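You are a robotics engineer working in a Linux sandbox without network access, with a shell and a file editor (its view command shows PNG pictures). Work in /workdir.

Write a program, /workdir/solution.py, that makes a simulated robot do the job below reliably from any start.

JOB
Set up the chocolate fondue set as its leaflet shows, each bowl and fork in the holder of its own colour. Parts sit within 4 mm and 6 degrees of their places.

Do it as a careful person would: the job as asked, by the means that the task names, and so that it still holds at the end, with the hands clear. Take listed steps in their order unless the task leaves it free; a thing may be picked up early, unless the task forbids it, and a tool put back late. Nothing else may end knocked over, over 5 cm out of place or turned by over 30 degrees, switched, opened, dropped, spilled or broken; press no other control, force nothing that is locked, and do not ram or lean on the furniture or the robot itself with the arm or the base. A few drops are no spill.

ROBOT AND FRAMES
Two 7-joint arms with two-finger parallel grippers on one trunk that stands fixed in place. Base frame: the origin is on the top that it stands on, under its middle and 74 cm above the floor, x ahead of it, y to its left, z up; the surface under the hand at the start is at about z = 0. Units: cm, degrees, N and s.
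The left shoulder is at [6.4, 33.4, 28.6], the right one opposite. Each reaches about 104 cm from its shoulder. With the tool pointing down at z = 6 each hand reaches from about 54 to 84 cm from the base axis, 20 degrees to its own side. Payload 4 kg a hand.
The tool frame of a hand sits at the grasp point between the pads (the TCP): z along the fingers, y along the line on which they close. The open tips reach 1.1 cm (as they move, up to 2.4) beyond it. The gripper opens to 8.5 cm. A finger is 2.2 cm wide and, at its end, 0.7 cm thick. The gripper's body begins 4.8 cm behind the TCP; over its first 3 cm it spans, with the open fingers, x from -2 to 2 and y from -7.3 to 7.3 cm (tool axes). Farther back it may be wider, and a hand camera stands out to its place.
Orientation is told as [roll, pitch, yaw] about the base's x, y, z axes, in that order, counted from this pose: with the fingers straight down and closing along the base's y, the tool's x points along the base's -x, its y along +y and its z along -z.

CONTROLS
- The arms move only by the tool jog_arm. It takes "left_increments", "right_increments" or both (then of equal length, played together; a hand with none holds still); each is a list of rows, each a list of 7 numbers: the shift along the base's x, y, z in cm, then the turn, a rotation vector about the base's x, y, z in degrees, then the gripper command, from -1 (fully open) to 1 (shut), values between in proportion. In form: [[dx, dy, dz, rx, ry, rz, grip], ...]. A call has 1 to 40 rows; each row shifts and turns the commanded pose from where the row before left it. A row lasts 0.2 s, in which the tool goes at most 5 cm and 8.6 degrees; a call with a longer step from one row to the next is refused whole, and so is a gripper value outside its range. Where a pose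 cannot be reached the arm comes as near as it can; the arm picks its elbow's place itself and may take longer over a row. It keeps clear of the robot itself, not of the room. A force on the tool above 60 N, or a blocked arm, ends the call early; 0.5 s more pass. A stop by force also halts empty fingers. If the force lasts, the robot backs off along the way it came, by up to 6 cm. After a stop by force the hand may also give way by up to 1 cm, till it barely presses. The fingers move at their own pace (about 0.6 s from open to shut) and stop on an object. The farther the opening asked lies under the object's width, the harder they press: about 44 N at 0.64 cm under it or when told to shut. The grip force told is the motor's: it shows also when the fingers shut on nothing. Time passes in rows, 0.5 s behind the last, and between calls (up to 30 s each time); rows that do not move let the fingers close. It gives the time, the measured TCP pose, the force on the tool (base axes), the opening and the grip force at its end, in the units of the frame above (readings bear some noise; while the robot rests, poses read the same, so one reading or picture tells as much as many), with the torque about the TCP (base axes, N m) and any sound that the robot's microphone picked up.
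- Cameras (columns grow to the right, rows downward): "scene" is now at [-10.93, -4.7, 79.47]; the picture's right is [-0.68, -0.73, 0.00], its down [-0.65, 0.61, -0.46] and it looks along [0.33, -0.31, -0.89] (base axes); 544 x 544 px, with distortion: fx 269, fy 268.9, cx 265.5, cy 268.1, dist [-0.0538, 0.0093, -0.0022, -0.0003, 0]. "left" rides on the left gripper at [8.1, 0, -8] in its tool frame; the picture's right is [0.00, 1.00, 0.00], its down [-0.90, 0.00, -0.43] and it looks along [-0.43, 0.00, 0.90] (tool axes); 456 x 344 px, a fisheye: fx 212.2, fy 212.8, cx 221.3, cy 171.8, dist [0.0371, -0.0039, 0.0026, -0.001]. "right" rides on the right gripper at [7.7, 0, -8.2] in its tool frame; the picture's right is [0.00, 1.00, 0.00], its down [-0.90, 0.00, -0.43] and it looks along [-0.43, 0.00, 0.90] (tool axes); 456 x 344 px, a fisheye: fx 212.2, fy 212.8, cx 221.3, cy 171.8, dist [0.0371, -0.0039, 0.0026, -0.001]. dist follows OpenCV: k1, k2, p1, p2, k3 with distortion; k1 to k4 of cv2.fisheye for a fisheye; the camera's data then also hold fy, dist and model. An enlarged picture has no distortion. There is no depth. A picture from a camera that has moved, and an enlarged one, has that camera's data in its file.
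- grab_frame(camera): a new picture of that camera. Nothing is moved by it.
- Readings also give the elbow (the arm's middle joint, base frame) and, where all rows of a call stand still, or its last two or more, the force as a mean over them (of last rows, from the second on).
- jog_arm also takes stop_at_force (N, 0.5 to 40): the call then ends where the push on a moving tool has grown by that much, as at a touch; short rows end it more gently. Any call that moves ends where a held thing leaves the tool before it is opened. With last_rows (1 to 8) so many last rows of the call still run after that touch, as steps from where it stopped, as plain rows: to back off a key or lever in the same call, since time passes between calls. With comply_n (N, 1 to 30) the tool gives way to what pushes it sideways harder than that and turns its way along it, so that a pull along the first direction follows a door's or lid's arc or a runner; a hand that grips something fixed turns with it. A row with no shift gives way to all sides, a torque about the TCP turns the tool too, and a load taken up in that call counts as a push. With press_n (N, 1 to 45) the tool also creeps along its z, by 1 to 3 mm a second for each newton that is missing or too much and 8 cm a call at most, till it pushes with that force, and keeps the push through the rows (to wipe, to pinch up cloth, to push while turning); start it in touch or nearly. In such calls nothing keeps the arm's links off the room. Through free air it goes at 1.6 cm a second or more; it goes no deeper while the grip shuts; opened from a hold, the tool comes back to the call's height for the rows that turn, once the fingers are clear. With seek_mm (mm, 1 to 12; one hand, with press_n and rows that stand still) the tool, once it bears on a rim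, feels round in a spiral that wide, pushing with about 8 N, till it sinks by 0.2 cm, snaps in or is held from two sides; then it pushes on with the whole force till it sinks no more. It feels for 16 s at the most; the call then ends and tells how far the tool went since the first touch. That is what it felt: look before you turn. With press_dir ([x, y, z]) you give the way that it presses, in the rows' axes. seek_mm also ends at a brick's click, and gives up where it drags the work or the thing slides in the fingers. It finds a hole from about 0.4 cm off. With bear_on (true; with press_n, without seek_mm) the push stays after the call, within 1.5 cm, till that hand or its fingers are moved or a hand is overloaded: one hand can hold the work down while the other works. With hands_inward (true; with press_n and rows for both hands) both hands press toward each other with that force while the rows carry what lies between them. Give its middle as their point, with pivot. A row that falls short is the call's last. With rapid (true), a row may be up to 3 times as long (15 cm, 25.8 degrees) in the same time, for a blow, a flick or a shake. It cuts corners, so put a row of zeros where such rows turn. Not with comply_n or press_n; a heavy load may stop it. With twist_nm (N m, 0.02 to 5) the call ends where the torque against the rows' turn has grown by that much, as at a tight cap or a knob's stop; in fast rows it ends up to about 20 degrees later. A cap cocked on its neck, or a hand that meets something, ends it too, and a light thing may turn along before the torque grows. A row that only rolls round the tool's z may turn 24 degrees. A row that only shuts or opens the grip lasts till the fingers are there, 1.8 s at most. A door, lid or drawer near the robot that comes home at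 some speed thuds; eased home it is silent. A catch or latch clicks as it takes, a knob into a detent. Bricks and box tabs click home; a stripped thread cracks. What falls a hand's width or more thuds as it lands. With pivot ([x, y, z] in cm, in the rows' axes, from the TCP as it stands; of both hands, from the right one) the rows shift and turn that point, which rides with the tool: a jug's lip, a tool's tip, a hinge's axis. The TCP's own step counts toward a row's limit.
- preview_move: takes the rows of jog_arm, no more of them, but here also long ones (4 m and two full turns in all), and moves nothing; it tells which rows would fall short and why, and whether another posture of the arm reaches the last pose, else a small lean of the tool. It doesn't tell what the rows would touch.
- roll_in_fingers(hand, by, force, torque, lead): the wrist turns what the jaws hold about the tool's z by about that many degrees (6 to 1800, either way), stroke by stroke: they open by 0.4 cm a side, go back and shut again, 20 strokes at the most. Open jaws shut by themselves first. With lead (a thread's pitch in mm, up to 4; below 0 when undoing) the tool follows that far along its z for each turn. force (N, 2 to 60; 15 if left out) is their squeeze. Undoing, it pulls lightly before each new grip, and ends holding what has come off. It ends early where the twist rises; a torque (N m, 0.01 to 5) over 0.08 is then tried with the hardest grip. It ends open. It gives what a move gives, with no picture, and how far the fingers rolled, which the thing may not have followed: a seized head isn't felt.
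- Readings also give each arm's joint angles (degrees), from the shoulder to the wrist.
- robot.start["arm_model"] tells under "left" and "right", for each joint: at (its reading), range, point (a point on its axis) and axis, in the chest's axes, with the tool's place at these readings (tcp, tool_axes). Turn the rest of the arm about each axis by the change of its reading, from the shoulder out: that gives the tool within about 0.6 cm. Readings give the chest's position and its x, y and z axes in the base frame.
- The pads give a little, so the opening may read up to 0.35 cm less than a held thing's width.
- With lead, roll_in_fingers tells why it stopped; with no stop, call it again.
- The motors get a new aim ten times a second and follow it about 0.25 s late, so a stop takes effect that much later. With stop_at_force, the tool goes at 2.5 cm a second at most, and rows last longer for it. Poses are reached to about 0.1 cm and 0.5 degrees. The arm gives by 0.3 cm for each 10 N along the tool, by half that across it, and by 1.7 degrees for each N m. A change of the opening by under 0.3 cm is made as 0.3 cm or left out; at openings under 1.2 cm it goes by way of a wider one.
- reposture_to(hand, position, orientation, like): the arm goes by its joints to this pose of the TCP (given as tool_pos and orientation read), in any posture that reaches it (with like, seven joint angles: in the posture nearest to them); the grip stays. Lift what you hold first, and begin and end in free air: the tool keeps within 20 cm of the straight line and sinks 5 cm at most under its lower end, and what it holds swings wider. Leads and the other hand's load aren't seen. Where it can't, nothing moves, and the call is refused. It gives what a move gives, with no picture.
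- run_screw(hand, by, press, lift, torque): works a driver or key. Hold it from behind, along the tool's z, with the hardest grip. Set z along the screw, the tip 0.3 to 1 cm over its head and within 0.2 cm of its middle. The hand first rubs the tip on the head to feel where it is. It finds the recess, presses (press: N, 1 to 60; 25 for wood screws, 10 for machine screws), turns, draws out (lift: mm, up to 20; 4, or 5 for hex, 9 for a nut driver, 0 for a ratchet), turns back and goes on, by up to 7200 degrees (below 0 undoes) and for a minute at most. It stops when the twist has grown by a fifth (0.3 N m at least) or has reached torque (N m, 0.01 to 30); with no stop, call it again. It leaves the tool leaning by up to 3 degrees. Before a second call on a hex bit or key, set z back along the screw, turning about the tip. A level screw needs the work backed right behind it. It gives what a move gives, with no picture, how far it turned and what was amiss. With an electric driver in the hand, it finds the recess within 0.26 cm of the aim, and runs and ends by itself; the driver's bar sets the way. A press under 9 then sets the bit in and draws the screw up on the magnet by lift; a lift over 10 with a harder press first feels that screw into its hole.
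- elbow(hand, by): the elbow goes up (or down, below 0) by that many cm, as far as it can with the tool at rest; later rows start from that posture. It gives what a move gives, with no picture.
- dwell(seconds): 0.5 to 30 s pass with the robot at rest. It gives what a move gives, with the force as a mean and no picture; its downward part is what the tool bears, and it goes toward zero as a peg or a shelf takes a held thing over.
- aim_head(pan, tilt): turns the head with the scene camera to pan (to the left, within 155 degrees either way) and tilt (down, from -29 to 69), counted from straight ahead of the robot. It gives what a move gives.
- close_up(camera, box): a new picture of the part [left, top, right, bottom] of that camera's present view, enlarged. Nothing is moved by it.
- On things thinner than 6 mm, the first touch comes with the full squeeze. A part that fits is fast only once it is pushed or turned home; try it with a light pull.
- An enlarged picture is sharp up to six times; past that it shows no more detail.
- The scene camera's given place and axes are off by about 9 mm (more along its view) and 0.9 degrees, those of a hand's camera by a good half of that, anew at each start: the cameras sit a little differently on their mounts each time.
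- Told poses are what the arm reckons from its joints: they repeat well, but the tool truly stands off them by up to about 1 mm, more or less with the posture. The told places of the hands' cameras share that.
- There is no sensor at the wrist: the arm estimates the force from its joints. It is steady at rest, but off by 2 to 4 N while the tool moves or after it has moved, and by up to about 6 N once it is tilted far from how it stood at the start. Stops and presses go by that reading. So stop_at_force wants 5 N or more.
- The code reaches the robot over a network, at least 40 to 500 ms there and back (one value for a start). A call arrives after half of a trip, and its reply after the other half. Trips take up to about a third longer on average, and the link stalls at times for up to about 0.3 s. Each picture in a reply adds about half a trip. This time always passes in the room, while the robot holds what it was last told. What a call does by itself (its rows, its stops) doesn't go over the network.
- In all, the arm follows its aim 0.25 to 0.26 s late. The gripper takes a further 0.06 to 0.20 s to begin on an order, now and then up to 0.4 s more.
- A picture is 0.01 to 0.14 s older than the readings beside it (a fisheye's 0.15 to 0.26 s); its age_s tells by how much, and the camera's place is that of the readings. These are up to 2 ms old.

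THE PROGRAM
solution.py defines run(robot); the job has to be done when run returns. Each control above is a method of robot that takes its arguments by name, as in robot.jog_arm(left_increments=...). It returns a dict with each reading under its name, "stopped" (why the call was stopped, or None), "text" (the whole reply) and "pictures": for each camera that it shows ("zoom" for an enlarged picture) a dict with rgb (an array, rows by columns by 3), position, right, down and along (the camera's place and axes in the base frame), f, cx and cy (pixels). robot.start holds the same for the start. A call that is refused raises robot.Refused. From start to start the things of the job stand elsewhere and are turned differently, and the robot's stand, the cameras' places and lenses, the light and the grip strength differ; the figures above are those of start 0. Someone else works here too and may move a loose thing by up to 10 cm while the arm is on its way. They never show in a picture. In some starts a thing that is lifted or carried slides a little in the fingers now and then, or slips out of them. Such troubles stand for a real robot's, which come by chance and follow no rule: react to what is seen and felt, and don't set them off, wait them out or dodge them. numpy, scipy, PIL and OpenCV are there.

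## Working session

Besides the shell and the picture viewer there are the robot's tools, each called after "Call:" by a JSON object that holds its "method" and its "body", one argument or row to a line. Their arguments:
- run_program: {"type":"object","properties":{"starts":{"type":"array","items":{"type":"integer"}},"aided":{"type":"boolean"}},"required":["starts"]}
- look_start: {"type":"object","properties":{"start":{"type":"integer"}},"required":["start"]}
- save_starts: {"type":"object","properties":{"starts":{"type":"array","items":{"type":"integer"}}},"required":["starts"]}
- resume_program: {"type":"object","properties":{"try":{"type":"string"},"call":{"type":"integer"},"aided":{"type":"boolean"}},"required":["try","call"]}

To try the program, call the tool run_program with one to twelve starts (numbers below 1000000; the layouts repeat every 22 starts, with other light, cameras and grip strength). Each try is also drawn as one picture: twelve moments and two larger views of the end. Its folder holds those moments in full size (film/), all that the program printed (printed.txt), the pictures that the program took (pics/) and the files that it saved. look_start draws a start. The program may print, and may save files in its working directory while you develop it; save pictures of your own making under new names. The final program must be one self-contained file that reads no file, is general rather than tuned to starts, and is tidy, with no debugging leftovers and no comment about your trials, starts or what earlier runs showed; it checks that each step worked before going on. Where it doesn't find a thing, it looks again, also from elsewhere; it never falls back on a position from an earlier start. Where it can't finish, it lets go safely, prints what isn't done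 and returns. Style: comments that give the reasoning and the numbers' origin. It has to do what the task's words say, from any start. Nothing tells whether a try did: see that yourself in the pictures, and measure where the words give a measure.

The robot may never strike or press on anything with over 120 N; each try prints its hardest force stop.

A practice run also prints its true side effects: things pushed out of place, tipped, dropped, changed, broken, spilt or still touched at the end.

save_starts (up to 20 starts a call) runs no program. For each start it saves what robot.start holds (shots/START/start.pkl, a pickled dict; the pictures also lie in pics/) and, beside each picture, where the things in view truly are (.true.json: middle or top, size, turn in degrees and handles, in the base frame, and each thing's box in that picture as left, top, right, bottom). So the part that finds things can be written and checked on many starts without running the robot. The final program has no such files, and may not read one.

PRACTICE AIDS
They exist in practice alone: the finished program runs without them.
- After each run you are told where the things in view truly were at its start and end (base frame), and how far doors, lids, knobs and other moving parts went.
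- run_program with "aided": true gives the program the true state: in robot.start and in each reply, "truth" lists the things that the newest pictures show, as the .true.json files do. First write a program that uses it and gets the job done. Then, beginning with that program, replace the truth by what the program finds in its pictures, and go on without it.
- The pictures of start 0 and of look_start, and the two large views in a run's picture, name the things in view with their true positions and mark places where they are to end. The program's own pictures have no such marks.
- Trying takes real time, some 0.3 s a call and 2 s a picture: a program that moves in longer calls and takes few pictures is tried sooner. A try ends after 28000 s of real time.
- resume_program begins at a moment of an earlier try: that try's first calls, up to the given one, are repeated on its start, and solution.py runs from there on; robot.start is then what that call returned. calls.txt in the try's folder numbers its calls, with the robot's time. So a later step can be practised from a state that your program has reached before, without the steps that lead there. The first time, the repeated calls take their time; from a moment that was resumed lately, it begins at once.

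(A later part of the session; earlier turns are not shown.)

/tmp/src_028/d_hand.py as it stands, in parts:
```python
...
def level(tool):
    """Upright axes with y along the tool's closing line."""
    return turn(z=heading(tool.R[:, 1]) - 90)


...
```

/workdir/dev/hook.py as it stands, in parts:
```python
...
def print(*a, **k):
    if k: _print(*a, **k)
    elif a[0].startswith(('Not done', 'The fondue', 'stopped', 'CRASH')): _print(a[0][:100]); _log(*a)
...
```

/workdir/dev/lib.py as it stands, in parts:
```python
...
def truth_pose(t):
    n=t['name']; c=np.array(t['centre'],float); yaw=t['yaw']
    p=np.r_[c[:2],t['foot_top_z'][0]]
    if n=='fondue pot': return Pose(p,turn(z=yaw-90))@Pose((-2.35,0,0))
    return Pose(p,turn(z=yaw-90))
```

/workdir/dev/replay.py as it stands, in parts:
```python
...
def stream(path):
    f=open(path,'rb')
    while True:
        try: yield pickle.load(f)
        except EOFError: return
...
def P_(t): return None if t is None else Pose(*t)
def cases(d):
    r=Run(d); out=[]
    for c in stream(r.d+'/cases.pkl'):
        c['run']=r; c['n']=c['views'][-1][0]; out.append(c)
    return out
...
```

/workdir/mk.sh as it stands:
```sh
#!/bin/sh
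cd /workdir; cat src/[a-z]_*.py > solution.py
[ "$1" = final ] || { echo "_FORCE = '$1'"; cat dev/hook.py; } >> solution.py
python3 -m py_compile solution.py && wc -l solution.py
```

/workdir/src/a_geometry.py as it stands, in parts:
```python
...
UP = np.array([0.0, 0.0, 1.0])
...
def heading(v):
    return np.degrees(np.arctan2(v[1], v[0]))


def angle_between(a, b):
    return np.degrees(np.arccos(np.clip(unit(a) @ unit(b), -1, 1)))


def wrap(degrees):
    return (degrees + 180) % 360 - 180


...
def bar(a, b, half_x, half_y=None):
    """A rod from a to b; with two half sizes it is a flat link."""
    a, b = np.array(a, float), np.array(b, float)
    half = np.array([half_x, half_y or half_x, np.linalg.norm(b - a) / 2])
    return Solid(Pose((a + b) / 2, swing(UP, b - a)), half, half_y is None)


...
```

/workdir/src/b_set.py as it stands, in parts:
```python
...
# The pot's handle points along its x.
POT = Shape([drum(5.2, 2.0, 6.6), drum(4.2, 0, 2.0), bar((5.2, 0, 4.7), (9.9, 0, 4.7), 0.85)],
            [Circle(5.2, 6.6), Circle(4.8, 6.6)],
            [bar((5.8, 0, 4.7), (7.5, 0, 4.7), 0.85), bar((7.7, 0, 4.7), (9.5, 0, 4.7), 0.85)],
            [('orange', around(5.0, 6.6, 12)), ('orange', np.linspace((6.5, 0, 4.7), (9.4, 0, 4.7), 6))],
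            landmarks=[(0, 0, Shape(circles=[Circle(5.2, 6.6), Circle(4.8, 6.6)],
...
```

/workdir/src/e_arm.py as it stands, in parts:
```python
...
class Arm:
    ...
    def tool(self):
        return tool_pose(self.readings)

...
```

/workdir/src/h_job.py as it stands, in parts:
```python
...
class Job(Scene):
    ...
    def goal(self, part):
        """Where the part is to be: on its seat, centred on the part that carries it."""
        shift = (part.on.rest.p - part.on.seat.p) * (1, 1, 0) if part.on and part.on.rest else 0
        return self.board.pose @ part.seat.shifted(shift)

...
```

```bash
cd /workdir && cat > /tmp/st3.py <<'E'
import sys;sys.path.insert(0,'/workdir/dev')
from replay import *
for pat in sys.argv[1:]:
  for d in sorted(glob.glob('/workdir/runs/%s_*'%pat)):
    calls=list(stream(d+'/rec.pkl')); T={}
    for c in calls:
        for t in c[2].get('truth',[]): T[t['name']]=t
    if T['fondue pot lid']['centre'][2]<16: continue
    b=truth_pose(T['fondue board'])
    c=[c for c in stream(d+'/cases.pkl') if c['kind']=='measure_load' and c['name']=='pot'][-1]; tool=P_(c['views'][0][3]); n=c['views'][0][0]
    p=truth_pose(T['fondue pot']); L=level(tool); h=tool@P_(c['held'])
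    seat=[l for l in open(d+'/log.txt') if 'SEAT pot True' in l][-1].split('True')[1].strip()
    print(d[-2:],'final in hand frame',((p.p-b.p)@L)[:2],'in board frame',((p.p-b.p)@b.R)[:2],'centre from tcp',((h.p-tool.p)@L)[:2],'handle',round(wrap(heading(h.R[:,0]@L))),'lean %.0f'%angle_between(tool.axis,-UP),seat)
E
python3 /tmp/st3.py 023 026 028
```

```text
13 final in hand frame [-0.19 -0.14] in board frame [0.16 0.17] centre from tcp [-0.03 -4.93] handle 170 lean 0 [0.18 0.15 0.18 0.41]
14 final in hand frame [-0.2  -0.18] in board frame [0.25 0.1 ] centre from tcp [0.04 4.93] handle -160 lean 5 [0.17 0.03 0.32 0.17]
15 final in hand frame [-0.15 -0.12] in board frame [0.17 0.09] centre from tcp [ 0.01 -4.95] handle -170 lean 0 [0.07 0.01 0.14 0.16]
16 final in hand frame [-0.25 -0.14] in board frame [0.25 0.15] centre from tcp [0.19 4.91] handle 180 lean 5 [0.22 0.04 0.25 0.42]
17 final in hand frame [-0.13 -0.07] in board frame [0.15 0.  ] centre from tcp [0.02 4.96] handle -150 lean 0 [0.1  0.12 0.39 0.14]
18 final in hand frame [-0.16  0.02] in board frame [ 0.15 -0.04] centre from tcp [ 0.1  -4.92] handle -170 lean 10 [0.06 0.16 0.33 0.59]
23 final in hand frame [-0.25 -0.03] in board frame [ 0.25 -0.01] centre from tcp [0.09 4.92] handle -170 lean 5 [0.18 0.13 0.15 0.26]
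24 final in hand frame [-0.14 -0.05] in board frame [0.15 0.  ] centre from tcp [-0.01  4.92] handle -160 lean 0 [0.03 0.19 0.47 0.4 ]
25 final in hand frame [-0.11 -0.11] in board frame [0.15 0.04] centre from tcp [-0.04  4.91] handle -150 lean 0 [0.16 0.21 0.28 0.26]
26 final in hand frame [-0.15  0.03] in board frame [0.15 0.  ] centre from tcp [0.27 4.89] handle 170 lean 10 [0.13 0.11 0.2  0.04]
27 final in hand frame [-0.06 -0.02] in board frame [0.05 0.04] centre from tcp [0.26 4.9 ] handle 160 lean 15 [0.13 0.1  0.43 0.76]
28 final in hand frame [ 0.27 -0.23] in board frame [0.35 0.  ] centre from tcp [-0.04  4.96] handle -40 lean 0 [0.12 0.12 0.21 0.49]
29 final in hand frame [-0.07 -0.24] in board frame [0.15 0.2 ] centre from tcp [-0.07  4.91] handle -160 lean 0 [0.14 0.03 0.11 0.15]
30 final in hand frame [-0.15 -0.01] in board frame [ 0.15 -0.01] centre from tcp [ 0.29 -4.89] handle -170 lean 15 [0.09 0.07 0.17 0.49]
31 final in hand frame [-0.05 -0.01] in board frame [0.05 0.  ] centre from tcp [0.15 4.93] handle -170 lean 5 [0.12 0.17 0.5  0.06]
33 final in hand frame [-0.13 -0.05] in board frame [0.   0.13] centre from tcp [-0.03  4.95] handle 110 lean 0 [0.19 0.03 0.13 0.07]
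34 final in hand frame [ 0.28 -0.02] in board frame [0.25 0.12] centre from tcp [0.12 4.93] handle -30 lean 5 [ 0.13 -0.04  0.09  0.07]
35 final in hand frame [-0.14  0.1 ] in board frame [ 0.15 -0.07] centre from tcp [-0.05 -4.96] handle 170 lean 0 [0.12 0.07 0.36 0.13]
36 final in hand frame [-0.11 -0.14] in board frame [0.15 0.1 ] centre from tcp [0.1  4.93] handle -160 lean 6 [0.11 0.12 0.38 0.04]
37 final in hand frame [-0.07 -0.04] in board frame [0.07 0.04] centre from tcp [ 0.01 -4.96] handle 180 lean 0 [0.04 0.04 0.66 0.09]
38 final in hand frame [-0.25 -0.  ] in board frame [0.25 0.  ] centre from tcp [0.16 4.92] handle 180 lean 5 [0.13 0.03 0.09 0.67]
39 final in hand frame [-0.27 -0.04] in board frame [ 0.25 -0.1 ] centre from tcp [0.01 4.93] handle -150 lean 0 [0.22 0.14 0.36 0.03]
40 final in hand frame [-0.25 -0.04] in board frame [0.25 0.  ] centre from tcp [ 0.21 -4.92] handle -170 lean 10 [0.16 0.09 0.26 0.08]
41 final in hand frame [ 0.09 -0.1 ] in board frame [0.04 0.13] centre from tcp [ 0.34 -4.86] handle -121 lean 20 [ 0.15 -0.07  0.18  0.65]
44 final in hand frame [0.07 0.11] in board frame [-0.05 -0.12] centre from tcp [-0.01 -4.92] handle 170 lean 0 [0.06 0.08 0.22 0.07]
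45 final in hand frame [-0.23 -0.13] in board frame [0.25 0.09] centre from tcp [0.15 4.91] handle -170 lean 5 [0.15 0.1  0.35 0.6 ]
46 final in hand frame [-0.03 -0.06] in board frame [0.05 0.04] centre from tcp [-0.01  4.96] handle -160 lean 0 [0.07 0.06 0.33 0.09]
47 final in hand frame [-0.02 -0.06] in board frame [0.05 0.04] centre from tcp [-0.01  4.92] handle -150 lean 0 [0.07 0.06 0.27 0.18]
```

```bash
cd /workdir && python3 - <<'E'
import sys; sys.path.insert(0,'dev'); from ed import *
sub(J,'''        """Where the part is to be: on its seat, centred on the part that carries it."""
        shift = (part.on.rest.p - part.on.seat.p) * (1, 1, 0) if part.on and part.on.rest else 0
''','''        """Where the part is to be: on its seat, shifted halfway with the part that carries it, to suit both."""
        shift = (part.on.rest.p - part.on.seat.p) * (0.5, 0.5, 0) if part.on and part.on.rest else 0
''')
sub(B,"bar((5.2, 0, 4.7), (9.9, 0, 4.7), 0.85)","bar((5.2, 0, 4.65), (10.0, 0, 4.65), 0.85)")
sub(B,"[bar((5.8, 0, 4.7), (7.5, 0, 4.7), 0.85), bar((7.7, 0, 4.7), (9.5, 0, 4.7), 0.85)]","[bar((5.8, 0, 4.65), (7.5, 0, 4.65), 0.85), bar((7.7, 0, 4.65), (9.5, 0, 4.65), 0.85)]")
sub(B,"np.linspace((6.5, 0, 4.7), (9.4, 0, 4.7), 6)","np.linspace((6.5, 0, 4.65), (9.4, 0, 4.65), 6)")
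E
./mk.sh 'leg 1|leg 3|bowl|fork'; rm -rf /tmp/src_030; cp -r src /tmp/src_030
```

```text
1866 solution.py
```

Call:
{"method": "run_program", "body": {
  "starts": [24,27,33,38],
  "aided": true
}}

```text
start 24: the program ran to its end; ended at 3354 s after 1622 calls; force stops 0; side effects: none; picture: runs/030_start24/film.png
truly, at the start (base frame, cm): fondue board middle [28.6, -51.5, 3.8], turned 90.0 degrees; burner cup middle [33.6, -73.0, 1.1], turned 91.0 degrees; tea light middle [12.9, -62.8, 0.8], turned -6.0 degrees; stand leg middle [19.6, -31.0, 4.6], turned 90.0 degrees; stand leg middle [19.6, -26.0, 4.6], turned 90.0 degrees; stand leg middle [19.6, -21.0, 4.6], turned 90.0 degrees; pot ring middle [22.7, -81.2, 0.9], turned 90.0 degrees; fondue pot middle [8.4, -74.7, 3.3], turned -2.0 degrees; fondue pot lid middle [38.1, -84.6, 1.8], turned 56.0 degrees; green dip bowl middle [40.4, -25.9, 1.6], turned 114.0 degrees; green fondue fork middle [14.9, -28.3, 8.5], turned 90.0 degrees; yellow dip bowl middle [31.6, -23.2, 1.6], turned -61.0 degrees; yellow fondue fork middle [14.9, -23.7, 8.5], turned 90.0 degrees; red dip bowl middle [7.8, -43.1, 1.6], turned -146.0 degrees; red fondue fork middle [14.9, -19.1, 8.5], turned 90.0 degrees; blue dip bowl middle [27.1, -32.7, 1.6], turned -129.0 degrees
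truly, at the end (base frame, cm): fondue board middle [28.6, -51.5, 3.8], turned 90.0 degrees; burner cup middle [28.7, -51.5, 2.7], turned 149.0 degrees; tea light middle [28.7, -51.6, 3.8], turned 90.0 degrees; stand leg middle [31.4, -47.3, 5.4], turned 38.0 degrees; stand leg middle [23.5, -51.7, 5.4], turned 37.0 degrees; stand leg middle [31.1, -58.1, 2.2], turned -56.0 degrees; pot ring middle [28.8, -52.0, 8.1], turned -29.0 degrees; fondue pot middle [8.4, -74.7, 3.3], turned -2.0 degrees; fondue pot lid middle [38.1, -84.6, 1.8], turned 56.0 degrees; green dip bowl middle [36.2, -42.1, 3.2], turned 133.0 degrees; green fondue fork middle [33.3, -43.9, 3.0], turned 0.0 degrees; yellow dip bowl middle [21.3, -42.0, 3.2], turned -84.0 degrees; yellow fondue fork middle [29.3, -46.0, 2.1], turned 92.0 degrees; red dip bowl middle [36.1, -61.1, 3.2], turned -116.0 degrees; red fondue fork middle [30.2, -62.6, 9.4], turned 66.0 degrees; blue dip bowl middle [21.1, -60.9, 3.2], turned -168.0 degrees
Not done: pot ring, pot, lid, blue fork, yellow fork, green fork

start 27: the program ran to its end; ended at 3405 s after 1476 calls; force stops 0; side effects: fondue fork blue on the floor; picture: runs/030_start27/film.png
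truly, at the start (base frame, cm): fondue board middle [25.0, -31.5, 3.8], turned 90.0 degrees; burner cup middle [32.3, -50.2, 1.1], turned 88.0 degrees; tea light middle [23.5, -48.8, 0.8], turned 117.0 degrees; stand leg middle [17.0, -7.8, 4.6], turned 85.0 degrees; stand leg middle [17.5, -2.8, 4.6], turned 85.0 degrees; stand leg middle [17.9, 2.2, 4.6], turned 85.0 degrees; pot ring middle [20.9, -61.4, 0.9], turned 90.0 degrees; fondue pot middle [7.1, -55.1, 3.3], turned -3.0 degrees; fondue pot lid middle [39.4, -65.3, 1.8], turned 169.0 degrees; green dip bowl middle [6.7, -23.6, 1.6], turned 107.0 degrees; green fondue fork middle [12.5, -4.6, 8.5], turned 85.0 degrees; yellow dip bowl middle [41.0, -24.4, 1.6], turned -18.0 degrees; yellow fondue fork middle [13.0, 0.0, 8.5], turned 85.0 degrees; red dip bowl middle [33.2, -9.3, 1.6], turned -83.0 degrees; red fondue fork middle [13.4, 4.5, 8.5], turned 85.0 degrees; blue dip bowl middle [29.4, 1.5, 1.6], turned -136.0 degrees
truly, at the end (base frame, cm): fondue board middle [25.0, -31.5, 3.8], turned 90.0 degrees; burner cup middle [25.0, -31.4, 2.7], turned 129.0 degrees; tea light middle [25.0, -31.4, 3.8], turned 175.0 degrees; stand leg middle [27.6, -27.0, 5.4], turned 77.0 degrees; stand leg middle [19.8, -31.5, 5.4], turned 99.0 degrees; stand leg middle [25.8, -36.7, 3.2], turned 164.0 degrees; pot ring middle [20.9, -61.4, 0.9], turned 90.0 degrees; fondue pot middle [7.1, -55.1, 3.3], turned -3.0 degrees; fondue pot lid middle [39.4, -65.3, 1.8], turned 169.0 degrees; green dip bowl middle [32.5, -22.0, 3.2], turned 75.0 degrees; green fondue fork middle [28.8, -19.1, 1.9], turned -49.0 degrees; yellow dip bowl middle [17.5, -21.9, 3.2], turned -2.0 degrees; yellow fondue fork middle [5.3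, -22.1, 0.6], turned -111.0 degrees; red dip bowl middle [32.6, -40.9, 3.2], turned -142.0 degrees; red fondue fork middle [30.3, 8.4, 0.6], turned 97.0 degrees; blue dip bowl middle [17.5, -41.1, 3.2], turned 167.0 degrees
Not done: leg 3, pot ring, pot, lid, blue fork, red fork, yellow fork, green fork

start 33: the program ran to its end; ended at 2250 s after 1087 calls; force stops 0; side effects: none; picture: runs/030_start33/film.png
truly, at the start (base frame, cm): fondue board middle [28.3, -40.3, 3.8], turned 10.0 degrees; burner cup middle [20.6, -58.2, 1.1], turned -27.0 degrees; tea light middle [33.0, -58.7, 0.8], turned -88.0 degrees; stand leg middle [17.8, -20.4, 4.6], turned 87.0 degrees; stand leg middle [18.1, -15.4, 4.6], turned 87.0 degrees; stand leg middle [18.3, -10.4, 4.6], turned 87.0 degrees; pot ring middle [22.6, -71.0, 0.9], turned 90.0 degrees; fondue pot middle [4.4, -72.4, 3.3], turned -61.0 degrees; fondue pot lid middle [37.7, -73.2, 1.8], turned 85.0 degrees; green dip bowl middle [32.6, -13.0, 1.6], turned 178.0 degrees; green fondue fork middle [13.2, -17.4, 8.5], turned 87.0 degrees; yellow dip bowl middle [33.4, -22.7, 1.6], turned -87.0 degrees; yellow fondue fork middle [13.5, -12.8, 8.5], turned 87.0 degrees; red dip bowl middle [6.6, -44.5, 1.6], turned 81.0 degrees; red fondue fork middle [13.7, -8.2, 8.5], turned 87.0 degrees; blue dip bowl middle [26.1, -3.0, 1.6], turned -83.0 degrees
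truly, at the end (base frame, cm): fondue board middle [28.3, -40.3, 3.8], turned 10.0 degrees; burner cup middle [28.3, -40.3, 2.7], turned 11.0 degrees; tea light middle [28.3, -40.2, 3.8], turned -65.0 degrees; stand leg middle [33.2, -42.2, 5.4], turned -157.0 degrees; stand leg middle [27.4, -35.2, 5.4], turned 66.0 degrees; stand leg middle [24.3, -43.6, 5.4], turned 127.0 degrees; pot ring middle [28.3, -40.3, 8.8], turned 129.0 degrees; fondue pot middle [28.8, -42.6, 12.4], turned 10.0 degrees; fondue pot lid middle [28.4, -40.2, 16.9], turned 115.0 degrees; green dip bowl middle [38.9, -46.2, 3.2], turned 54.0 degrees; green fondue fork middle [17.2, -23.1, 1.4], turned 54.0 degrees; yellow dip bowl middle [36.4, -31.4, 3.2], turned -69.0 degrees; yellow fondue fork middle [38.6, -36.5, 9.3], turned -96.0 degrees; red dip bowl middle [20.2, -49.3, 3.2], turned 93.0 degrees; red fondue fork middle [17.3, -44.2, 9.4], turned -66.0 degrees; blue dip bowl middle [22.5, -27.4, 2.7], turned 9.0 degrees
Not done: blue bowl, green fork

start 38: the program ran to its end; ended at 3076 s after 1342 calls; force stops 0; side effects: none; picture: runs/030_start38/film.png
truly, at the start (base frame, cm): fondue board middle [25.3, -40.1, 3.8], turned 89.0 degrees; burner cup middle [3.9, -42.1, 1.1], turned -79.0 degrees; tea light middle [41.6, -47.8, 0.8], turned 160.0 degrees; stand leg middle [18.6, -19.4, 4.6], turned 81.0 degrees; stand leg middle [19.4, -14.5, 4.6], turned 81.0 degrees; stand leg middle [20.2, -9.6, 4.6], turned 81.0 degrees; pot ring middle [23.5, -71.1, 0.9], turned 98.0 degrees; fondue pot middle [10.4, -64.0, 3.3], turned 2.0 degrees; fondue pot lid middle [37.7, -70.8, 1.8], turned 91.0 degrees; green dip bowl middle [41.6, -29.3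, 1.6], turned -170.0 degrees; green fondue fork middle [14.4, -16.0, 8.5], turned 81.0 degrees; yellow dip bowl middle [44.8, -20.3, 1.6], turned 56.0 degrees; yellow fondue fork middle [15.1, -11.5, 8.5], turned 81.0 degrees; red dip bowl middle [28.5, -16.8, 1.6], turned 163.0 degrees; red fondue fork middle [15.9, -6.9, 8.5], turned 81.0 degrees; blue dip bowl middle [36.3, -5.1, 1.6], turned 69.0 degrees
truly, at the end (base frame, cm): fondue board middle [25.3, -40.1, 3.8], turned 89.0 degrees; burner cup middle [25.4, -40.1, 2.7], turned -30.0 degrees; tea light middle [25.3, -40.1, 3.8], turned 155.0 degrees; stand leg middle [35.9, -38.1, 2.2], turned -178.0 degrees; stand leg middle [20.1, -40.1, 5.4], turned 59.0 degrees; stand leg middle [27.9, -44.6, 5.4], turned 104.0 degrees; pot ring middle [23.5, -71.1, 0.9], turned 98.0 degrees; fondue pot middle [10.4, -64.0, 3.3], turned 2.0 degrees; fondue pot lid middle [37.7, -70.8, 1.8], turned 91.0 degrees; green dip bowl middle [32.9, -30.7, 3.2], turned -170.0 degrees; green fondue fork middle [23.5, -26.8, 2.2], turned 41.0 degrees; yellow dip bowl middle [18.0, -30.5, 3.2], turned 30.0 degrees; yellow fondue fork middle [23.9, -29.1, 9.3], turned -114.0 degrees; red dip bowl middle [32.8, -49.7, 3.2], turned 102.0 degrees; red fondue fork middle [27.6, -51.3, 9.4], turned 168.0 degrees; blue dip bowl middle [17.8, -49.5, 3.2], turned 126.0 degrees
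Not done: leg 1, pot ring, pot, lid, green fork
```

```bash
cd /workdir && cp /tmp/final_029.py /workdir/solution.py && for d in runs/030_*; do echo "#### $d"; grep -E 'DROP|!! |ASIDE|DRAG|REFIND|PUT|no grip' $d/log.txt | sed -e 's/  */ /g' -e 's/stopped in row.*//' -e 's/ cpu.*//' | awk '/DROP/{printf "\n"; next} /Setback in travel : $/{next} /REFIND/{printf "[%s %s] ", ($4=="True"||$3=="True")?"F":"notF", substr($0,index($0,"#"),5); next} /ASIDE/{printf "aside%s ",$2; next} /DRAG/{printf "drag:%s ",$2; next} /no grip/{next} /Setback/{s=$0; sub(/.*: /,"",s); printf "<%s> ", substr(s,1,26); next} {printf "%s ", $0}'; echo; done | cut -c1-520
```

```text
#### runs/030_start24
 PUT burner cup t=109  PUT tea light t=145 
<FORCED the held thing left> [F #96 []  PUT leg 1 t=289  PUT leg 2 t=337 
<FORCED the held thing left> [F #210 ] <it cannot be set in as it > aside-90 [F #243 ]  PUT leg 3 t=600 <it does not sit right> [F #384 ] <it does not sit right> [F #423 ] <it does not sit right> [F #462 ] <it does not sit right> [F #500 ] <it does not sit right> [F #539 ] <it does not sit right> [F #577 ] <it does not sit right>  !! GAVE UP pot ring t=1167 
<FORCED the held thing left> [F #629 ] <it cannot be set in as it > aside45 [F #664 ]  PUT blue bowl t=1359 
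<FORCED the held thing left> [notF #707 ] [notF #723 ] [notF #738 ] <the red bowl was not found> [F #763 ]  PUT red bowl t=1516 
<FORCED the held thing left> [F #792 ]  PUT yellow bowl t=1614 
<FORCED the held thing left> [F #841 ]  PUT green bowl t=1708 
<FORCED the held thing left> [F #890 ] <it cannot be set in as it > aside-90 [F #926 ] <it does not sit right> [F #984 ] <it is not where it was> [F #1006] <it is not where it was> [F #1034] <it is not where it was> [F #1063] <it is not where it was>  !! GAVE UP blue fork t=2167 
<FORCED the held thing left> [F #1107] <it cannot be set in as it > aside-90 [F #1143] <it does not sit right> [F #1215] <it cannot be set in as it > aside-90 [F #1248] <it does not sit right> [F #1298]  PUT red fork t=2680 
<FORCED the held thing left> [F #1352] drag:104.2 <there is no room to take i> [F #1379] <it cannot be set in as it > aside-90 [F #1413] <it is not where it was> [F #1436] <it does not sit right> [F #1485] drag:inf <there is no room to take i> [F #1503] drag:inf <there is no room to take i>  !! GAVE UP yellow fork t=3107 
<FORCED the held thing left> [notF #1535] [notF #1558] [notF #1580] <the green fork was not fou> [notF #1600] [notF #1622] <the green fork was not fou>  !! GONE green fork 
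#### runs/030_start27
 PUT burner cup t=136  PUT tea light t=170 
<FORCED the held thing left> [F #110 ]  PUT leg 1 t=279  PUT leg 2 t=328 
<FORCED the held thing left> [F #197 ] drag:105.0 <there is no room to take i> [F #225 ] <it cannot be set in as it > aside-90 [F #259 ] <it does not sit right> [notF #331 ] [notF #352 ] [notF #374 ] <the leg 3 was not found> [F #405 ] <it is not where it was> [notF #421 ] [notF #443 ] [notF #472 ] <the leg 3 was not found>  !! GONE leg 3 
<FORCED the held thing left> [F #503 ]  PUT blue bowl t=1298 
<FORCED the held thing left> [F #553 ]  PUT red bowl t=1400 
<FORCED the held thing left> [F #602 ]  PUT yellow bowl t=1496 
<FORCED the held thing left> [F #651 ] <it is not seen in the fing> [notF #677 ] [F #700 ]  PUT green bowl t=1653 
<FORCED the held thing left> [notF #723 ] [notF #739 ] [notF #754 ] <the blue fork was not foun> [F #786 ] <it is not where it was> [notF #804 ] [notF #819 ] [notF #834 ] <the blue fork was not foun>  !! GONE blue fork 
<FORCED the held thing left> [F #865 ] drag:inf <there is no room to take i> [F #887 ] drag:inf <there is no room to take i> [F #908 ] drag:inf <there is no room to take i> [F #929 ] drag:inf <there is no room to take i> [F #950 ] drag:inf <there is no room to take i> [notF #963 ] [F #988 ] drag:inf <there is no room to take i>  !! GAVE UP red fork t=2314 
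<FORCED the held thing left> [F #1020] <it cannot be set in as it > aside-90 [F #1054] drag:103.0 <there is no room to take i> [F #1081] drag:103.0 
<there is no room to take i> [F #1109] <it does not sit right> [F #1175] drag:inf <there is no room to take i> [F #1193] drag:inf <there is no room to take i>  !! GAVE UP yellow fork t=2754 
<FORCED the held thing left> [F #1225] drag:105.1 <there is no room to take i> [F #1252] <it is not where it was> [F #1280] <it cannot be set in as it > aside-90 [F #1315] <it does not sit right> [F #1410] <it cannot be set in as it > aside90 [F #1444] <it does not sit right>  !! GAVE UP green fork t=3405 
#### runs/030_start33
 PUT burner cup t=104  PUT tea light t=134 
<FORCED the held thing left> [F #95 [] <it cannot be set in as it > aside-90 [F #130 ]  PUT leg 1 t=330  PUT leg 2 t=364 
<FORCED the held thing left> [F #204 ] <it cannot be set in as it > aside-90 [F #239 ]  PUT leg 3 t=582 <it is not where it was>  PUT pot ring t=652 
<FORCED the held thing left> [F #348 ] <there is no room to take i> [F #366 ] <there is no room to take i> [F #384 ] <it is not where it was> [F #411 ] <there is no room to take i> [F #429 ] <it is not where it was> [F #455 ] <there is no room to take i>  !! GAVE UP blue bowl t=969 
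<FORCED the held thing left> [F #489 ]  PUT red bowl t=1065 
<FORCED the held thing left> [F #540 ]  PUT yellow bowl t=1130 
<FORCED the held thing left> [F #569 ]  PUT green bowl t=1225  PUT pot t=1261  PUT lid t=1294 
<FORCED the held thing left> [F #660 ] <it cannot be set in as it > aside-90 [F #695 ]  PUT blue fork t=1485 
<FORCED the held thing left> [F #752 ] <it cannot be set in as it > aside-90 [F #787 ]  PUT red fork t=1680 
<FORCED the held thing left> [F #841 ] <it cannot be set in as it > aside-90 [F #877 ] <it does not sit right> [F #929 ]  PUT yellow fork t=1970 
<FORCED the held thing left> [F #981 ] drag:113.2 <there is no room to take i> [notF #1011] [notF #1027] [notF #1048] <the green fork was not fou> [notF #1066] [notF #1087] <the green fork was not fou>  !! GONE green fork 
#### runs/030_start38
 PUT burner cup t=113  PUT tea light t=142 
<FORCED the held thing left> [F #102 ] drag:105.6 <there is no room to take i> [F #129 ] <it cannot be set in as it > aside-90 [F #164 ] <it does not sit right> [notF #234 ] [notF #256 ] [notF #278 ] <the leg 1 was not found> [notF #305 ] [F #339 ] <the fingers did not close > [notF #364 ] [notF #380 ] [notF #395 ] <the leg 1 was not found>  !! GONE leg 1  PUT leg 2 t=1022 
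<FORCED the held thing left> [F #474 ] <it cannot be set in as it > aside-90 [F #508 ]  PUT leg 3 t=1259 
<FORCED the held thing left> [F #559 ] <it is not where it was> [F #585 ]  PUT blue bowl t=1436 
<FORCED the held thing left> [F #643 ]  PUT red bowl t=1531 
<FORCED the held thing left> [F #692 ]  PUT yellow bowl t=1628 
<FORCED the held thing left> [F #741 ]  PUT green bowl t=1684 
<FORCED the held thing left> [F #770 ] <it cannot be set in as it > aside90 [F #804 ] <it cannot be set in as it > aside-90 [F #839 ] <it cannot be set in as it > aside-90 [F #873 ]  PUT blue fork t=2050 
<FORCED the held thing left> [F #929 ] <it cannot be set in as it > aside-90 [F #962 ] <it cannot be set in as it > aside-90 [F #995 ] <it cannot be set in as it > aside-90 [F #1028]  PUT red fork t=2388 
<FORCED the held thing left> [F #1084] drag:103.3 <there is no room to take i> [F #1110] drag:103.0 <there is no room to take i> [F #1136] <it cannot be set in as it > aside-90 [F #1170]  PUT yellow fork t=2702 
<FORCED the held thing left> [F #1226] drag:inf <there is no room to take i> [F #1244] drag:inf <there is no room to take i> [F #1262] drag:inf <there is no room to take i> [F #1280] drag:inf <there is no room to take i> [F #1299] drag:inf <there is no room to take i> [notF #1317] [F #1339] drag:inf <there is no room to take i>  !! GAVE UP green fork t=3076 
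```

```bash
cd /workdir; ls; cmp solution.py /tmp/final_029.py && echo same; wc -l src/*.py; ls runs | tail -30
```

```text
__pycache__
dev
mk.sh
pics
runs
shots
solution.py
src
start0
same
  185 src/a_geometry.py
  147 src/b_set.py
  319 src/c_vision.py
   68 src/d_hand.py
  251 src/e_arm.py
  123 src/f_parts.py
  243 src/g_scene.py
  381 src/h_job.py
 1717 total
026_start31
026_start32
026_start33
027_start32
028_start34
028_start35
028_start36
028_start37
028_start38
028_start39
028_start40
028_start41
028_start44
028_start45
028_start46
028_start47
029_start20
029_start21
029_start22
029_start48
029_start49
029_start50
029_start51
029_start52
029_start53
029_start54
030_start24
030_start27
030_start33
030_start38
```

```bash
cd /workdir; cat src/h_job.py
```

```text
# ------------------------------------------------------------------------------------------ the job

STAND_OFF = 7.0    # from this far off, the camera sees the part past the fingers
# The holders' chamfers catch an error of 0.2 cm. After a miss the part is measured anew and then
# offered beside the aim, most of all along x, the line of sight, where the camera measures worst.
OFFERS = (0, 0), (0, 0), (0.25, 0), (-0.25, 0), (0, 0.2), (0, -0.2), (0.45, 0), (-0.45, 0)
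# For each attempt at a part: the hand's favoured yaw, so that a setback is not met the same way again,
# and the most it may slant at the goal. From 60 degrees on, the camera no longer sees a fork's tube.
ATTEMPTS = (0, 60), (0, 60), (70, 60), (-70, 60), (0, 95), (120, 60), (-120, 95), (0, 60), (0, 95)


class Job(Scene):
    most_slant = ATTEMPTS[0][1]
    way_out = None    # the pose to back out to, while the hand is down between things

    # ---- choosing how to hold a part

    def goal(self, part):
        """Where the part is to be: on its seat, shifted halfway with the part that carries it, to suit both."""
        shift = (part.on.rest.p - part.on.seat.p) * (0.5, 0.5, 0) if part.on and part.on.rest else 0
        return self.board.pose @ part.seat.shifted(shift)

    def ease_of(self, tool, opening, solids, way=UP):
        """The awkwardness of coming straight to a pose and leaving again."""
        tools = [tool] + [tool.shifted(0.5 * UP + far * way) for far in (2.2, 4.8, 7.5)]
        return self.awkwardness(tools, opening, solids) + abs(self.arm.polar(tool)[0][3] - self.favoured_yaw) / 200

    def hidden_share(self, part, pose, tool):
        """How much of a part other things hide from the camera."""
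        eye, points = (tool @ self.arm.told_mount).p, pose @ part.skin[::1 + len(part.skin) // 30]
        return np.any([solid.entry(eye, points) < 1 for solid in self.solids(part)], 0).mean()

    def best_placing(self, part, held, width):
        """(cost, tool pose) of the easiest way to hold the part at its goal."""
        # A rod has to point the camera's way, to be measured, and a fork has to be held by its handle.
        most_slant = 85 if part.shape is LEG else self.most_slant    # a short rod keeps its holder in sight
        if angle_between(held.axis, -UP) > most_slant or part.is_rod and (held.axis[0] > 0.2 or width < 1):
            return np.inf, None
        solids = self.obstacles(part)
        tools = [self.goal(part) @ spun(angle) @ held.inverse() for angle in range(0, 360, part.shape.symmetry or 10)]
        return cheapest(*((self.ease_of(tool, width + 1, solids), tool) for tool in tools))

    def can_pass(self, part, pose, way, far, room=0):
        """Whether the part can go that far along a way and keep that much room, or as much as it has now."""
        solids, points = self.obstacles(part), pose @ part.skin
        passed = np.vstack([points + 0.3 * UP + step * way for step in np.arange(far + 0.5)])
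        return (gaps(passed, solids, 1) > np.minimum(gaps(points, solids, 1), room) - 0.25).all()

    def ways_out(self, part, pose):
        """The directions in which a part can be drawn to where it is free to rise, the steepest first."""
        if not is_lying(pose):
            return [pose.axis if angle_between(pose.axis, UP) > 10 else UP]
        ways = [UP] + [turn(z=heading(pose.axis) + azimuth) @ turn(y=slope) @ UP
                       for slope in (35, 75) for azimuth in range(0, 360, 45)]
        return [way for way in ways if self.can_pass(part, pose, way, STAND_OFF)
                and self.can_pass(part, pose.shifted(STAND_OFF * way), UP, 12, room=1)]

    def best_grip(self, part, pose):
        """(cost, grip) of the grip that is easiest at both ends.

        One that takes the part but does not suit the goal is the last resort: the part is then
        set aside and taken anew.
        """
        solids, ways, placings, best = self.obstacles(part), self.ways_out(part, pose), {}, (np.inf, None)
        for grip in part.grips(pose):
            tool, least = pose @ grip.tool, grip.cost + placings.get(grip.kind, 0)
            if least >= best[0] or self.awkwardness([tool], grip.opening, solids) >= best[0]:
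                continue
            for way in ways:
                cost = grip.cost + 10 * (1 - way[2]) + self.ease_of(tool, grip.opening, solids, way)
                if cost < best[0]:
                    if grip.kind not in placings:
                        held = grip.tool.inverse()
                        # The hand can lean far only one way, and that way has to right the part.
                        resort = 40 if part.is_rod or held.axis[0] < -0.1 else 55
                        placings[grip.kind] = min(resort, self.best_placing(part, held, grip.width)[0])
                    cost += placings[grip.kind] + 10 * self.hidden_share(part, pose, tool) ** 2
                    best = cheapest(best, (cost, grip._replace(way=way)))
                if cost < np.inf:
                    break
        return best

    def best_drag(self, part):
        """(cost, grip, shift) with which the fingertips draw a lying rod lengthwise to where it can be taken."""
        solids, along, best = self.obstacles(part), unit(part.pose.axis * (1, 1, 0)), (np.inf, None, None)
        grips = [grip for grip in part.straddles(part.pose)
                 if self.ease_of(part.pose @ grip.tool, grip.opening, solids) < np.inf]
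        for way, far in product((along, -along), (3, 6, 9) if grips else ()):
            end = part.pose.shifted(far * way)
            if self.can_pass(part, part.pose, way, far) and self.inner_table.distance(end @ part.skin).max() < 2:
                afterwards = far + min(100, self.best_grip(part, end)[0])
                for grip in grips:
                    tools = [(part.pose @ grip.tool).shifted(step * way) for step in range(far + 1)]
                    cost = afterwards + angle_between(tools[0].axis, -UP) / 10
                    if cost < best[0]:
                        best = cheapest(best, (cost + self.awkwardness(tools, grip.opening, solids), grip, far * way))
        return best

    # ---- taking a part

    @property
    def holding(self):
        return self.load and self.arm.width > self.grip.width / 2

    def come_before(self, part, grip):
        """Bring the fingers before the part and measure it; returns the view and the grip's tool pose."""
        self.arm.opening, off = grip.opening, 0.5 * UP + (STAND_OFF - 0.5) * grip.way
        self.travel((part.pose @ grip.tool).shifted(off))
        views = self.arm.look(part.bounds(1.5))
        if self.measure(part, views, part.play) < part.play.proof:
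            raise Setback('it is not where it was')
        self.way_out = (part.pose @ grip.tool).shifted(off)
        self.arm.move(self.way_out)
        return views, part.pose @ grip.tool

    def drag_out(self, part):
        """Wedged between the fingertips, a rod follows them rather than what it lies on."""
        _, grip, shift = self.best_drag(part)
        if grip:
            _, tool = self.come_before(part, grip)
            self.arm.feel(tool.shifted(-part.radius * UP), pace=0.5)
            self.way_out = None
            self.arm.wipe(shift)
            part.pose = part.pose.shifted(shift)

    def take(self, part):
        arm, (cost, grip) = self.arm, self.best_grip(part, part.pose)
        is_lying_rod = part.is_rod and is_lying(part.pose)
        if is_lying_rod and part.shape is LEG:    # both its ends are alike
            flipped = part.pose @ Pose(2 * LEG.solids[0].pose.p, turn(x=180))
            cost, grip, part.pose = cheapest((cost, grip, part.pose), (*self.best_grip(part, flipped), flipped))
        if not grip:
            if is_lying_rod:
                self.drag_out(part)
            raise Setback('there is no room to take it')
        views, tool = self.come_before(part, grip)
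        # A lying rod leaves 0.6 cm under its axis, so the tips feel for what it lies on.
        deeper = 0.3 * is_lying_rod
        if not arm.feel(tool.shifted(0.5 * UP), tool.shifted(-deeper * UP), pace=0.5):
            if arm.tool.p[2] - tool.p[2] > deeper:
                raise Setback('the fingers met something')
            arm.move(arm.tool.shifted(0.15 * UP))
        # Someone may have moved it meanwhile, so the last look has to show it by itself, if it can.
        views += arm.look(part.bounds(1.0))
        settled = part.play._replace(search=(0,) * 6)
        is_gone = self.hidden_share(part, part.pose, tool) < 0.7 and self.measure(part, views[1:], settled) < SEEN
        if is_gone or self.measure(part, views, settled) < part.play.proof:
            raise Setback('it is not where it was')
        arm.set_opening(0)
        if not max(grip.width - 0.5, grip.width / 2) < arm.width < grip.width + 0.6:
            raise Setback('the fingers did not close on it')
        # Closing centres the part and lays its axis along the pads.
        seen = views[1].tool.inverse() @ part.pose
        self.held = Pose(seen.p, swing(seen.axis, seen.axis * (1, 0, 1)) @ seen.R)
        self.held.p[1] = grip.tool.inverse().p[1]
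        # A standing part is lifted 2 cm more than a socket or tube is deep.
        far = part.depth + 1.5 if part.is_untouched else STAND_OFF
        self.load, self.grip, self.way_out, part.slot, part.play = part, grip, None, None, FALLEN
        arm.move(arm.aim.shifted(0.5 * UP), arm.aim.shifted(0.5 * UP + far * grip.way), pace=1.0)

    # ---- setting it in

    def errors(self, part):
        """How far the part is from its goal: sideways at the holder's mouth, up, in tilt and in turn."""
        off = self.goal(part).inverse() @ part.pose
        step = part.shape.symmetry
        twist = abs(wrap(heading(off.R[:, 0]) * 360 / step) * step / 360) if step else 0
        return np.hypot(*(off @ (part.depth * UP))[:2]), off.p[2], angle_between(off.axis, UP), twist

    def check_seat(self, part):
        """Note whether the part, as last measured, sits within the 4 mm and 6 degrees."""
        sideways, up, tilt, twist = self.errors(part)
        # A part that is perched on its holder has one side raised by the holder's depth, 0.5 cm or
        # more. A fork leans in its tube, which puts it up to 0.25 cm farther aside.
        raised = abs(up) + part.radius * np.sin(np.radians(tilt))
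        seated = sideways < 0.4 + 0.04 * part.depth and raised < 0.4 and max(tilt, twist) < 6
        part.rest = self.board.pose.inverse() @ part.pose if seated else None
        return seated

    def aligned(self, part, tool):
        """The tool pose nearest to the given one that holds the part at its goal."""
        goal, now = self.goal(part), tool @ self.held
        angle = heading(goal.R.T @ swing(now.axis, goal.axis) @ now.R[:, 0])
        step = part.shape.symmetry
        return goal @ spun(step * round(angle / step) if step else angle) @ self.held.inverse()

    def sight(self, part):
        """Measure the held part and the board from one place, so that the camera's errors cancel.

        Returns the tool's pose, or None if the board is not where it was.
        """
        part.pose = self.arm.aim @ self.held
        views = self.arm.look(part.bounds(1.5), None)
        if not self.holding or self.measure_load(views[:1]) < SEEN:
            raise Setback('it is not seen in the fingers')
        return views[0].tool if self.measure_board(views) > SEEN else None

    def hover(self, part, height):
        """Bring the part that high over its goal; returns the tool pose that would seat it."""
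        for _ in range(4):
            cost, tool = self.best_placing(part, self.held, self.grip.width)
            if cost == np.inf:
                raise Setback('it cannot be set in as it is held')
            self.travel(tool.shifted(height * UP))
            tool = self.sight(part)
            sideways, _, tilt, _ = self.errors(part)
            if not tool:
                self.look_for(self.board, self.find_standing, self.board.middle)
            elif sideways < 0.6 and tilt < 3:
                return self.aligned(part, tool)
        raise Setback('it does not come over its holder')

    def has_sunk_in(self, part):
        part.pose = self.arm.tool @ self.held
        if self.errors(part)[1] > 0.25:    # on a rim it stops 0.5 cm or more higher
            return False
        # A fork can also glance off and sink beside its tube, 1 cm or more from the middle.
        return part.shape not in FORKS.values() or self.sight(part) and self.errors(part)[0] < 0.6

    def let_go(self):
        self.arm.set_opening(self.arm.width + 1.0)
        self.load = None
        self.arm.move(self.arm.aim.shifted(STAND_OFF * UP), pace=1.5)

    def put(self, part):
        arm, height = self.arm, part.depth + 3.5
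        for offer in OFFERS:
            tool = self.hover(part, height)
            tool = tool.shifted(level(tool) @ (*offer, 0))
            arm.move(tool.shifted(height * UP), tool.shifted((part.depth + 1.0) * UP), pace=1.0)
            arm.touch(tool.shifted(-0.2 * UP), pace=0.25)
            if self.has_sunk_in(part):
                break
            arm.move(tool.shifted(height * UP), pace=1.0)
        else:
            raise Setback('it does not go in')
        part.pose = self.aligned(part, arm.tool) @ self.held
        self.let_go()
        views = arm.look(part.bounds(1.5), None)
        self.measure_board(views)
        if self.measure(part, views[:1], IN_SEAT) < SEEN or not self.check_seat(part):
            raise Setback('it does not sit right')

    # ---- after a setback

    def free_places(self, part):
        """The roomiest places on the table, 7 cm apart."""
        table = self.inner_table
        places = table.pose.p * (1, 1, 0) + grid(*(span(half - 4, 2) for half in table.half[:2]), [0])
        room, roomy = self.room_at(places + UP, part), []
        while len(roomy) < 24 and room.max() > 2.5:
            roomy.append(places[room.argmax()])
            room[np.linalg.norm(places - roomy[-1], axis=1) < 7] = 0
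        return roomy

    def regrips(self, part, rest):
        """For each lean of the hand, one grip that takes the part from the table and suits the goal."""
        found = {}
        for grip in part.grips(rest):
            tool = rest @ grip.tool
            lean = round(10 * tool.R[2, 0])
            if (lean not in found and (tool @ hand_points(grip.opening))[:, 2].min() > -0.1
                    and self.best_placing(part, grip.tool.inverse(), grip.width)[0] < 30):
                found[lean] = grip
        return found.values()

    def best_resting(self, part, slant):
        """(cost, tool pose) that lays the held part on free table at a slant, where it is best taken anew."""
        R = turn(y=slant) @ turn(z=90 - heading(self.held.R[1]))
        points = part.skin @ R.T
        rest = Pose(-np.r_[(points.min(0) + points.max(0))[:2] / 2, points[:, 2].min()], R)
        # Where the fingertips reach lower than the part, it drops that last bit.
        drop = max(0, 0.25 - (rest @ self.held.inverse() @ hand_points(self.grip.width))[:, 2].min())
        regrips = () if slant % 90 else self.regrips(part, rest)    # from a slant it will tip
        solids, best = self.obstacles(), (np.inf, None)
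        things = [solid for solid in solids if solid is not TABLE]
        for place, yaw in product(self.free_places(part) if drop < 1 else (), range(0, 360, 20)):
            pose = Pose(place) @ spun(yaw) @ rest
            tool, skin = pose.shifted(drop * UP) @ self.held.inverse(), pose @ part.skin
            cost = drop + np.linalg.norm(place - self.arm.aim.p) / 30 + self.ease_of(tool, self.grip.width + 1, solids)
            if cost < best[0] and self.inner_table.distance(skin).max() < 0 and gaps(skin, things, 1.5).min() >= 1.5:
                takings = [grip.cost + self.ease_of(pose @ grip.tool, grip.opening, solids) for grip in regrips]
                # Failing these, a far place is better: there the hand can lean both ways.
                cost += min(takings + [50 - self.arm.polar(tool)[0][0] / 4])
                best = cheapest(best, (cost, tool))
        return best

    def set_aside(self, part):
        """Lay the held part on the table, as near to upright as the hand allows."""
        # A round part tips upright from 50 degrees, and onto its side from 70 to 110.
        slants = (90, 75, 60) if part.is_rod else (0, 30, 45, 90, 75, 105, 180) if part.can_lie else (0,)
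        tools = (cheapest(self.best_resting(part, slant), self.best_resting(part, -slant))[1] for slant in slants)
        tool = next(filter(None, tools), None)
        if tool:
            with suppress(Setback):
                self.travel(tool.shifted(4 * UP))
        # The part may sit otherwise than is thought, so it is let go only where it is felt to rest.
        lowest = (self.arm.aim @ self.held @ part.skin)[:, 2].min()
        if self.holding:
            self.arm.feel(self.arm.aim.shifted(-(lowest + 1) * UP), pace=0.3)
        part.pose = self.arm.tool @ self.held
        self.let_go()

    def free_hand(self, part):
        """Leave the hand empty, open and above everything."""
        arm = self.arm
        if self.load:    # fingers that have lost a wide part take a moment to meet
            arm.set_opening(0)
        if self.holding:
            self.set_aside(part)
        elif self.load:
            part.pose, self.load = arm.tool @ self.held, None
        arm.set_opening(max(arm.opening, arm.width + 1.0))
        if self.way_out:
            arm.follow([arm.aim.shifted(0.5 * UP), self.way_out], 1.0)
        arm.follow([arm.aim.shifted(max(20 - arm.aim.p[2], 0.1) * UP)], 2.0)
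        arm.set_opening(FULL_OPENING)
        self.way_out = None

    def find_again(self, part, may_stand):
        """A part that was never lifted has most likely just been moved, alone or with its rack."""
        thing = self.rack if part.slot else part
        if may_stand and part.is_untouched:
            return self.look_for(thing, self.find_standing, thing.middle)
        near = part.middle if part.pose else None
        part.pose = part.slot = part.rest = None
        self.look_for(part, self.find_fallen, near)

    # ---- the whole

    def settle(self, part, lost=False):
        """Get a part onto its seat from wherever it is; False if every attempt failed."""
        for attempt, (self.favoured_yaw, self.most_slant) in enumerate(ATTEMPTS):
            try:
                if attempt or lost:
                    self.free_hand(part)
                    self.find_again(part, may_stand=attempt < 2)
                if not self.check_seat(part):
                    self.take(part)
                    self.put(part)
                return True
            except (Setback, self.arm.robot.Refused) as setback:
                print(f'{part.name}: {setback}')
        self.free_hand(part)
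        return False

    def inspect(self):
        """Look the finished set over; returns the parts that are not seen on their seats.

        The others are hidden under the pot and the lid, which would not sit right without them.
        """
        whole = np.vstack([thing.bounds(1.0) for thing in (self.board, *self.parts)])
        views = self.views_of(self.board.pose @ (8 * UP), 34, (-70, 0, 70), whole)
        self.measure_board(views)
        exposed = [part for part in self.parts if part.name.endswith(('bowl', 'lid', 'fork'))]
        return [part for part in exposed if self.measure(part, views, IN_SEAT) < SEEN or not self.check_seat(part)]

    def work(self):
        for attempt in range(3):
            try:
                self.survey()
                break
            except Setback as setback:
                print(f'survey: {setback}')
        else:
            return
        # The leaflet's order binds, so the work ends at a part that cannot be seated.
        if all(self.settle(part) for part in self.parts):
            for part in self.inspect():
                self.settle(part, lost=True)


def run(robot):
    job = Job(robot)
    try:
        park_left_arm(robot)
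        job.work()
    except (Setback, robot.Refused) as reason:
        print(f'stopped: {reason}')
    missing = [part.name for part in job.parts if not part.rest]
    print('Not done: ' + ', '.join(missing) if missing else 'The fondue set is set up.')
```

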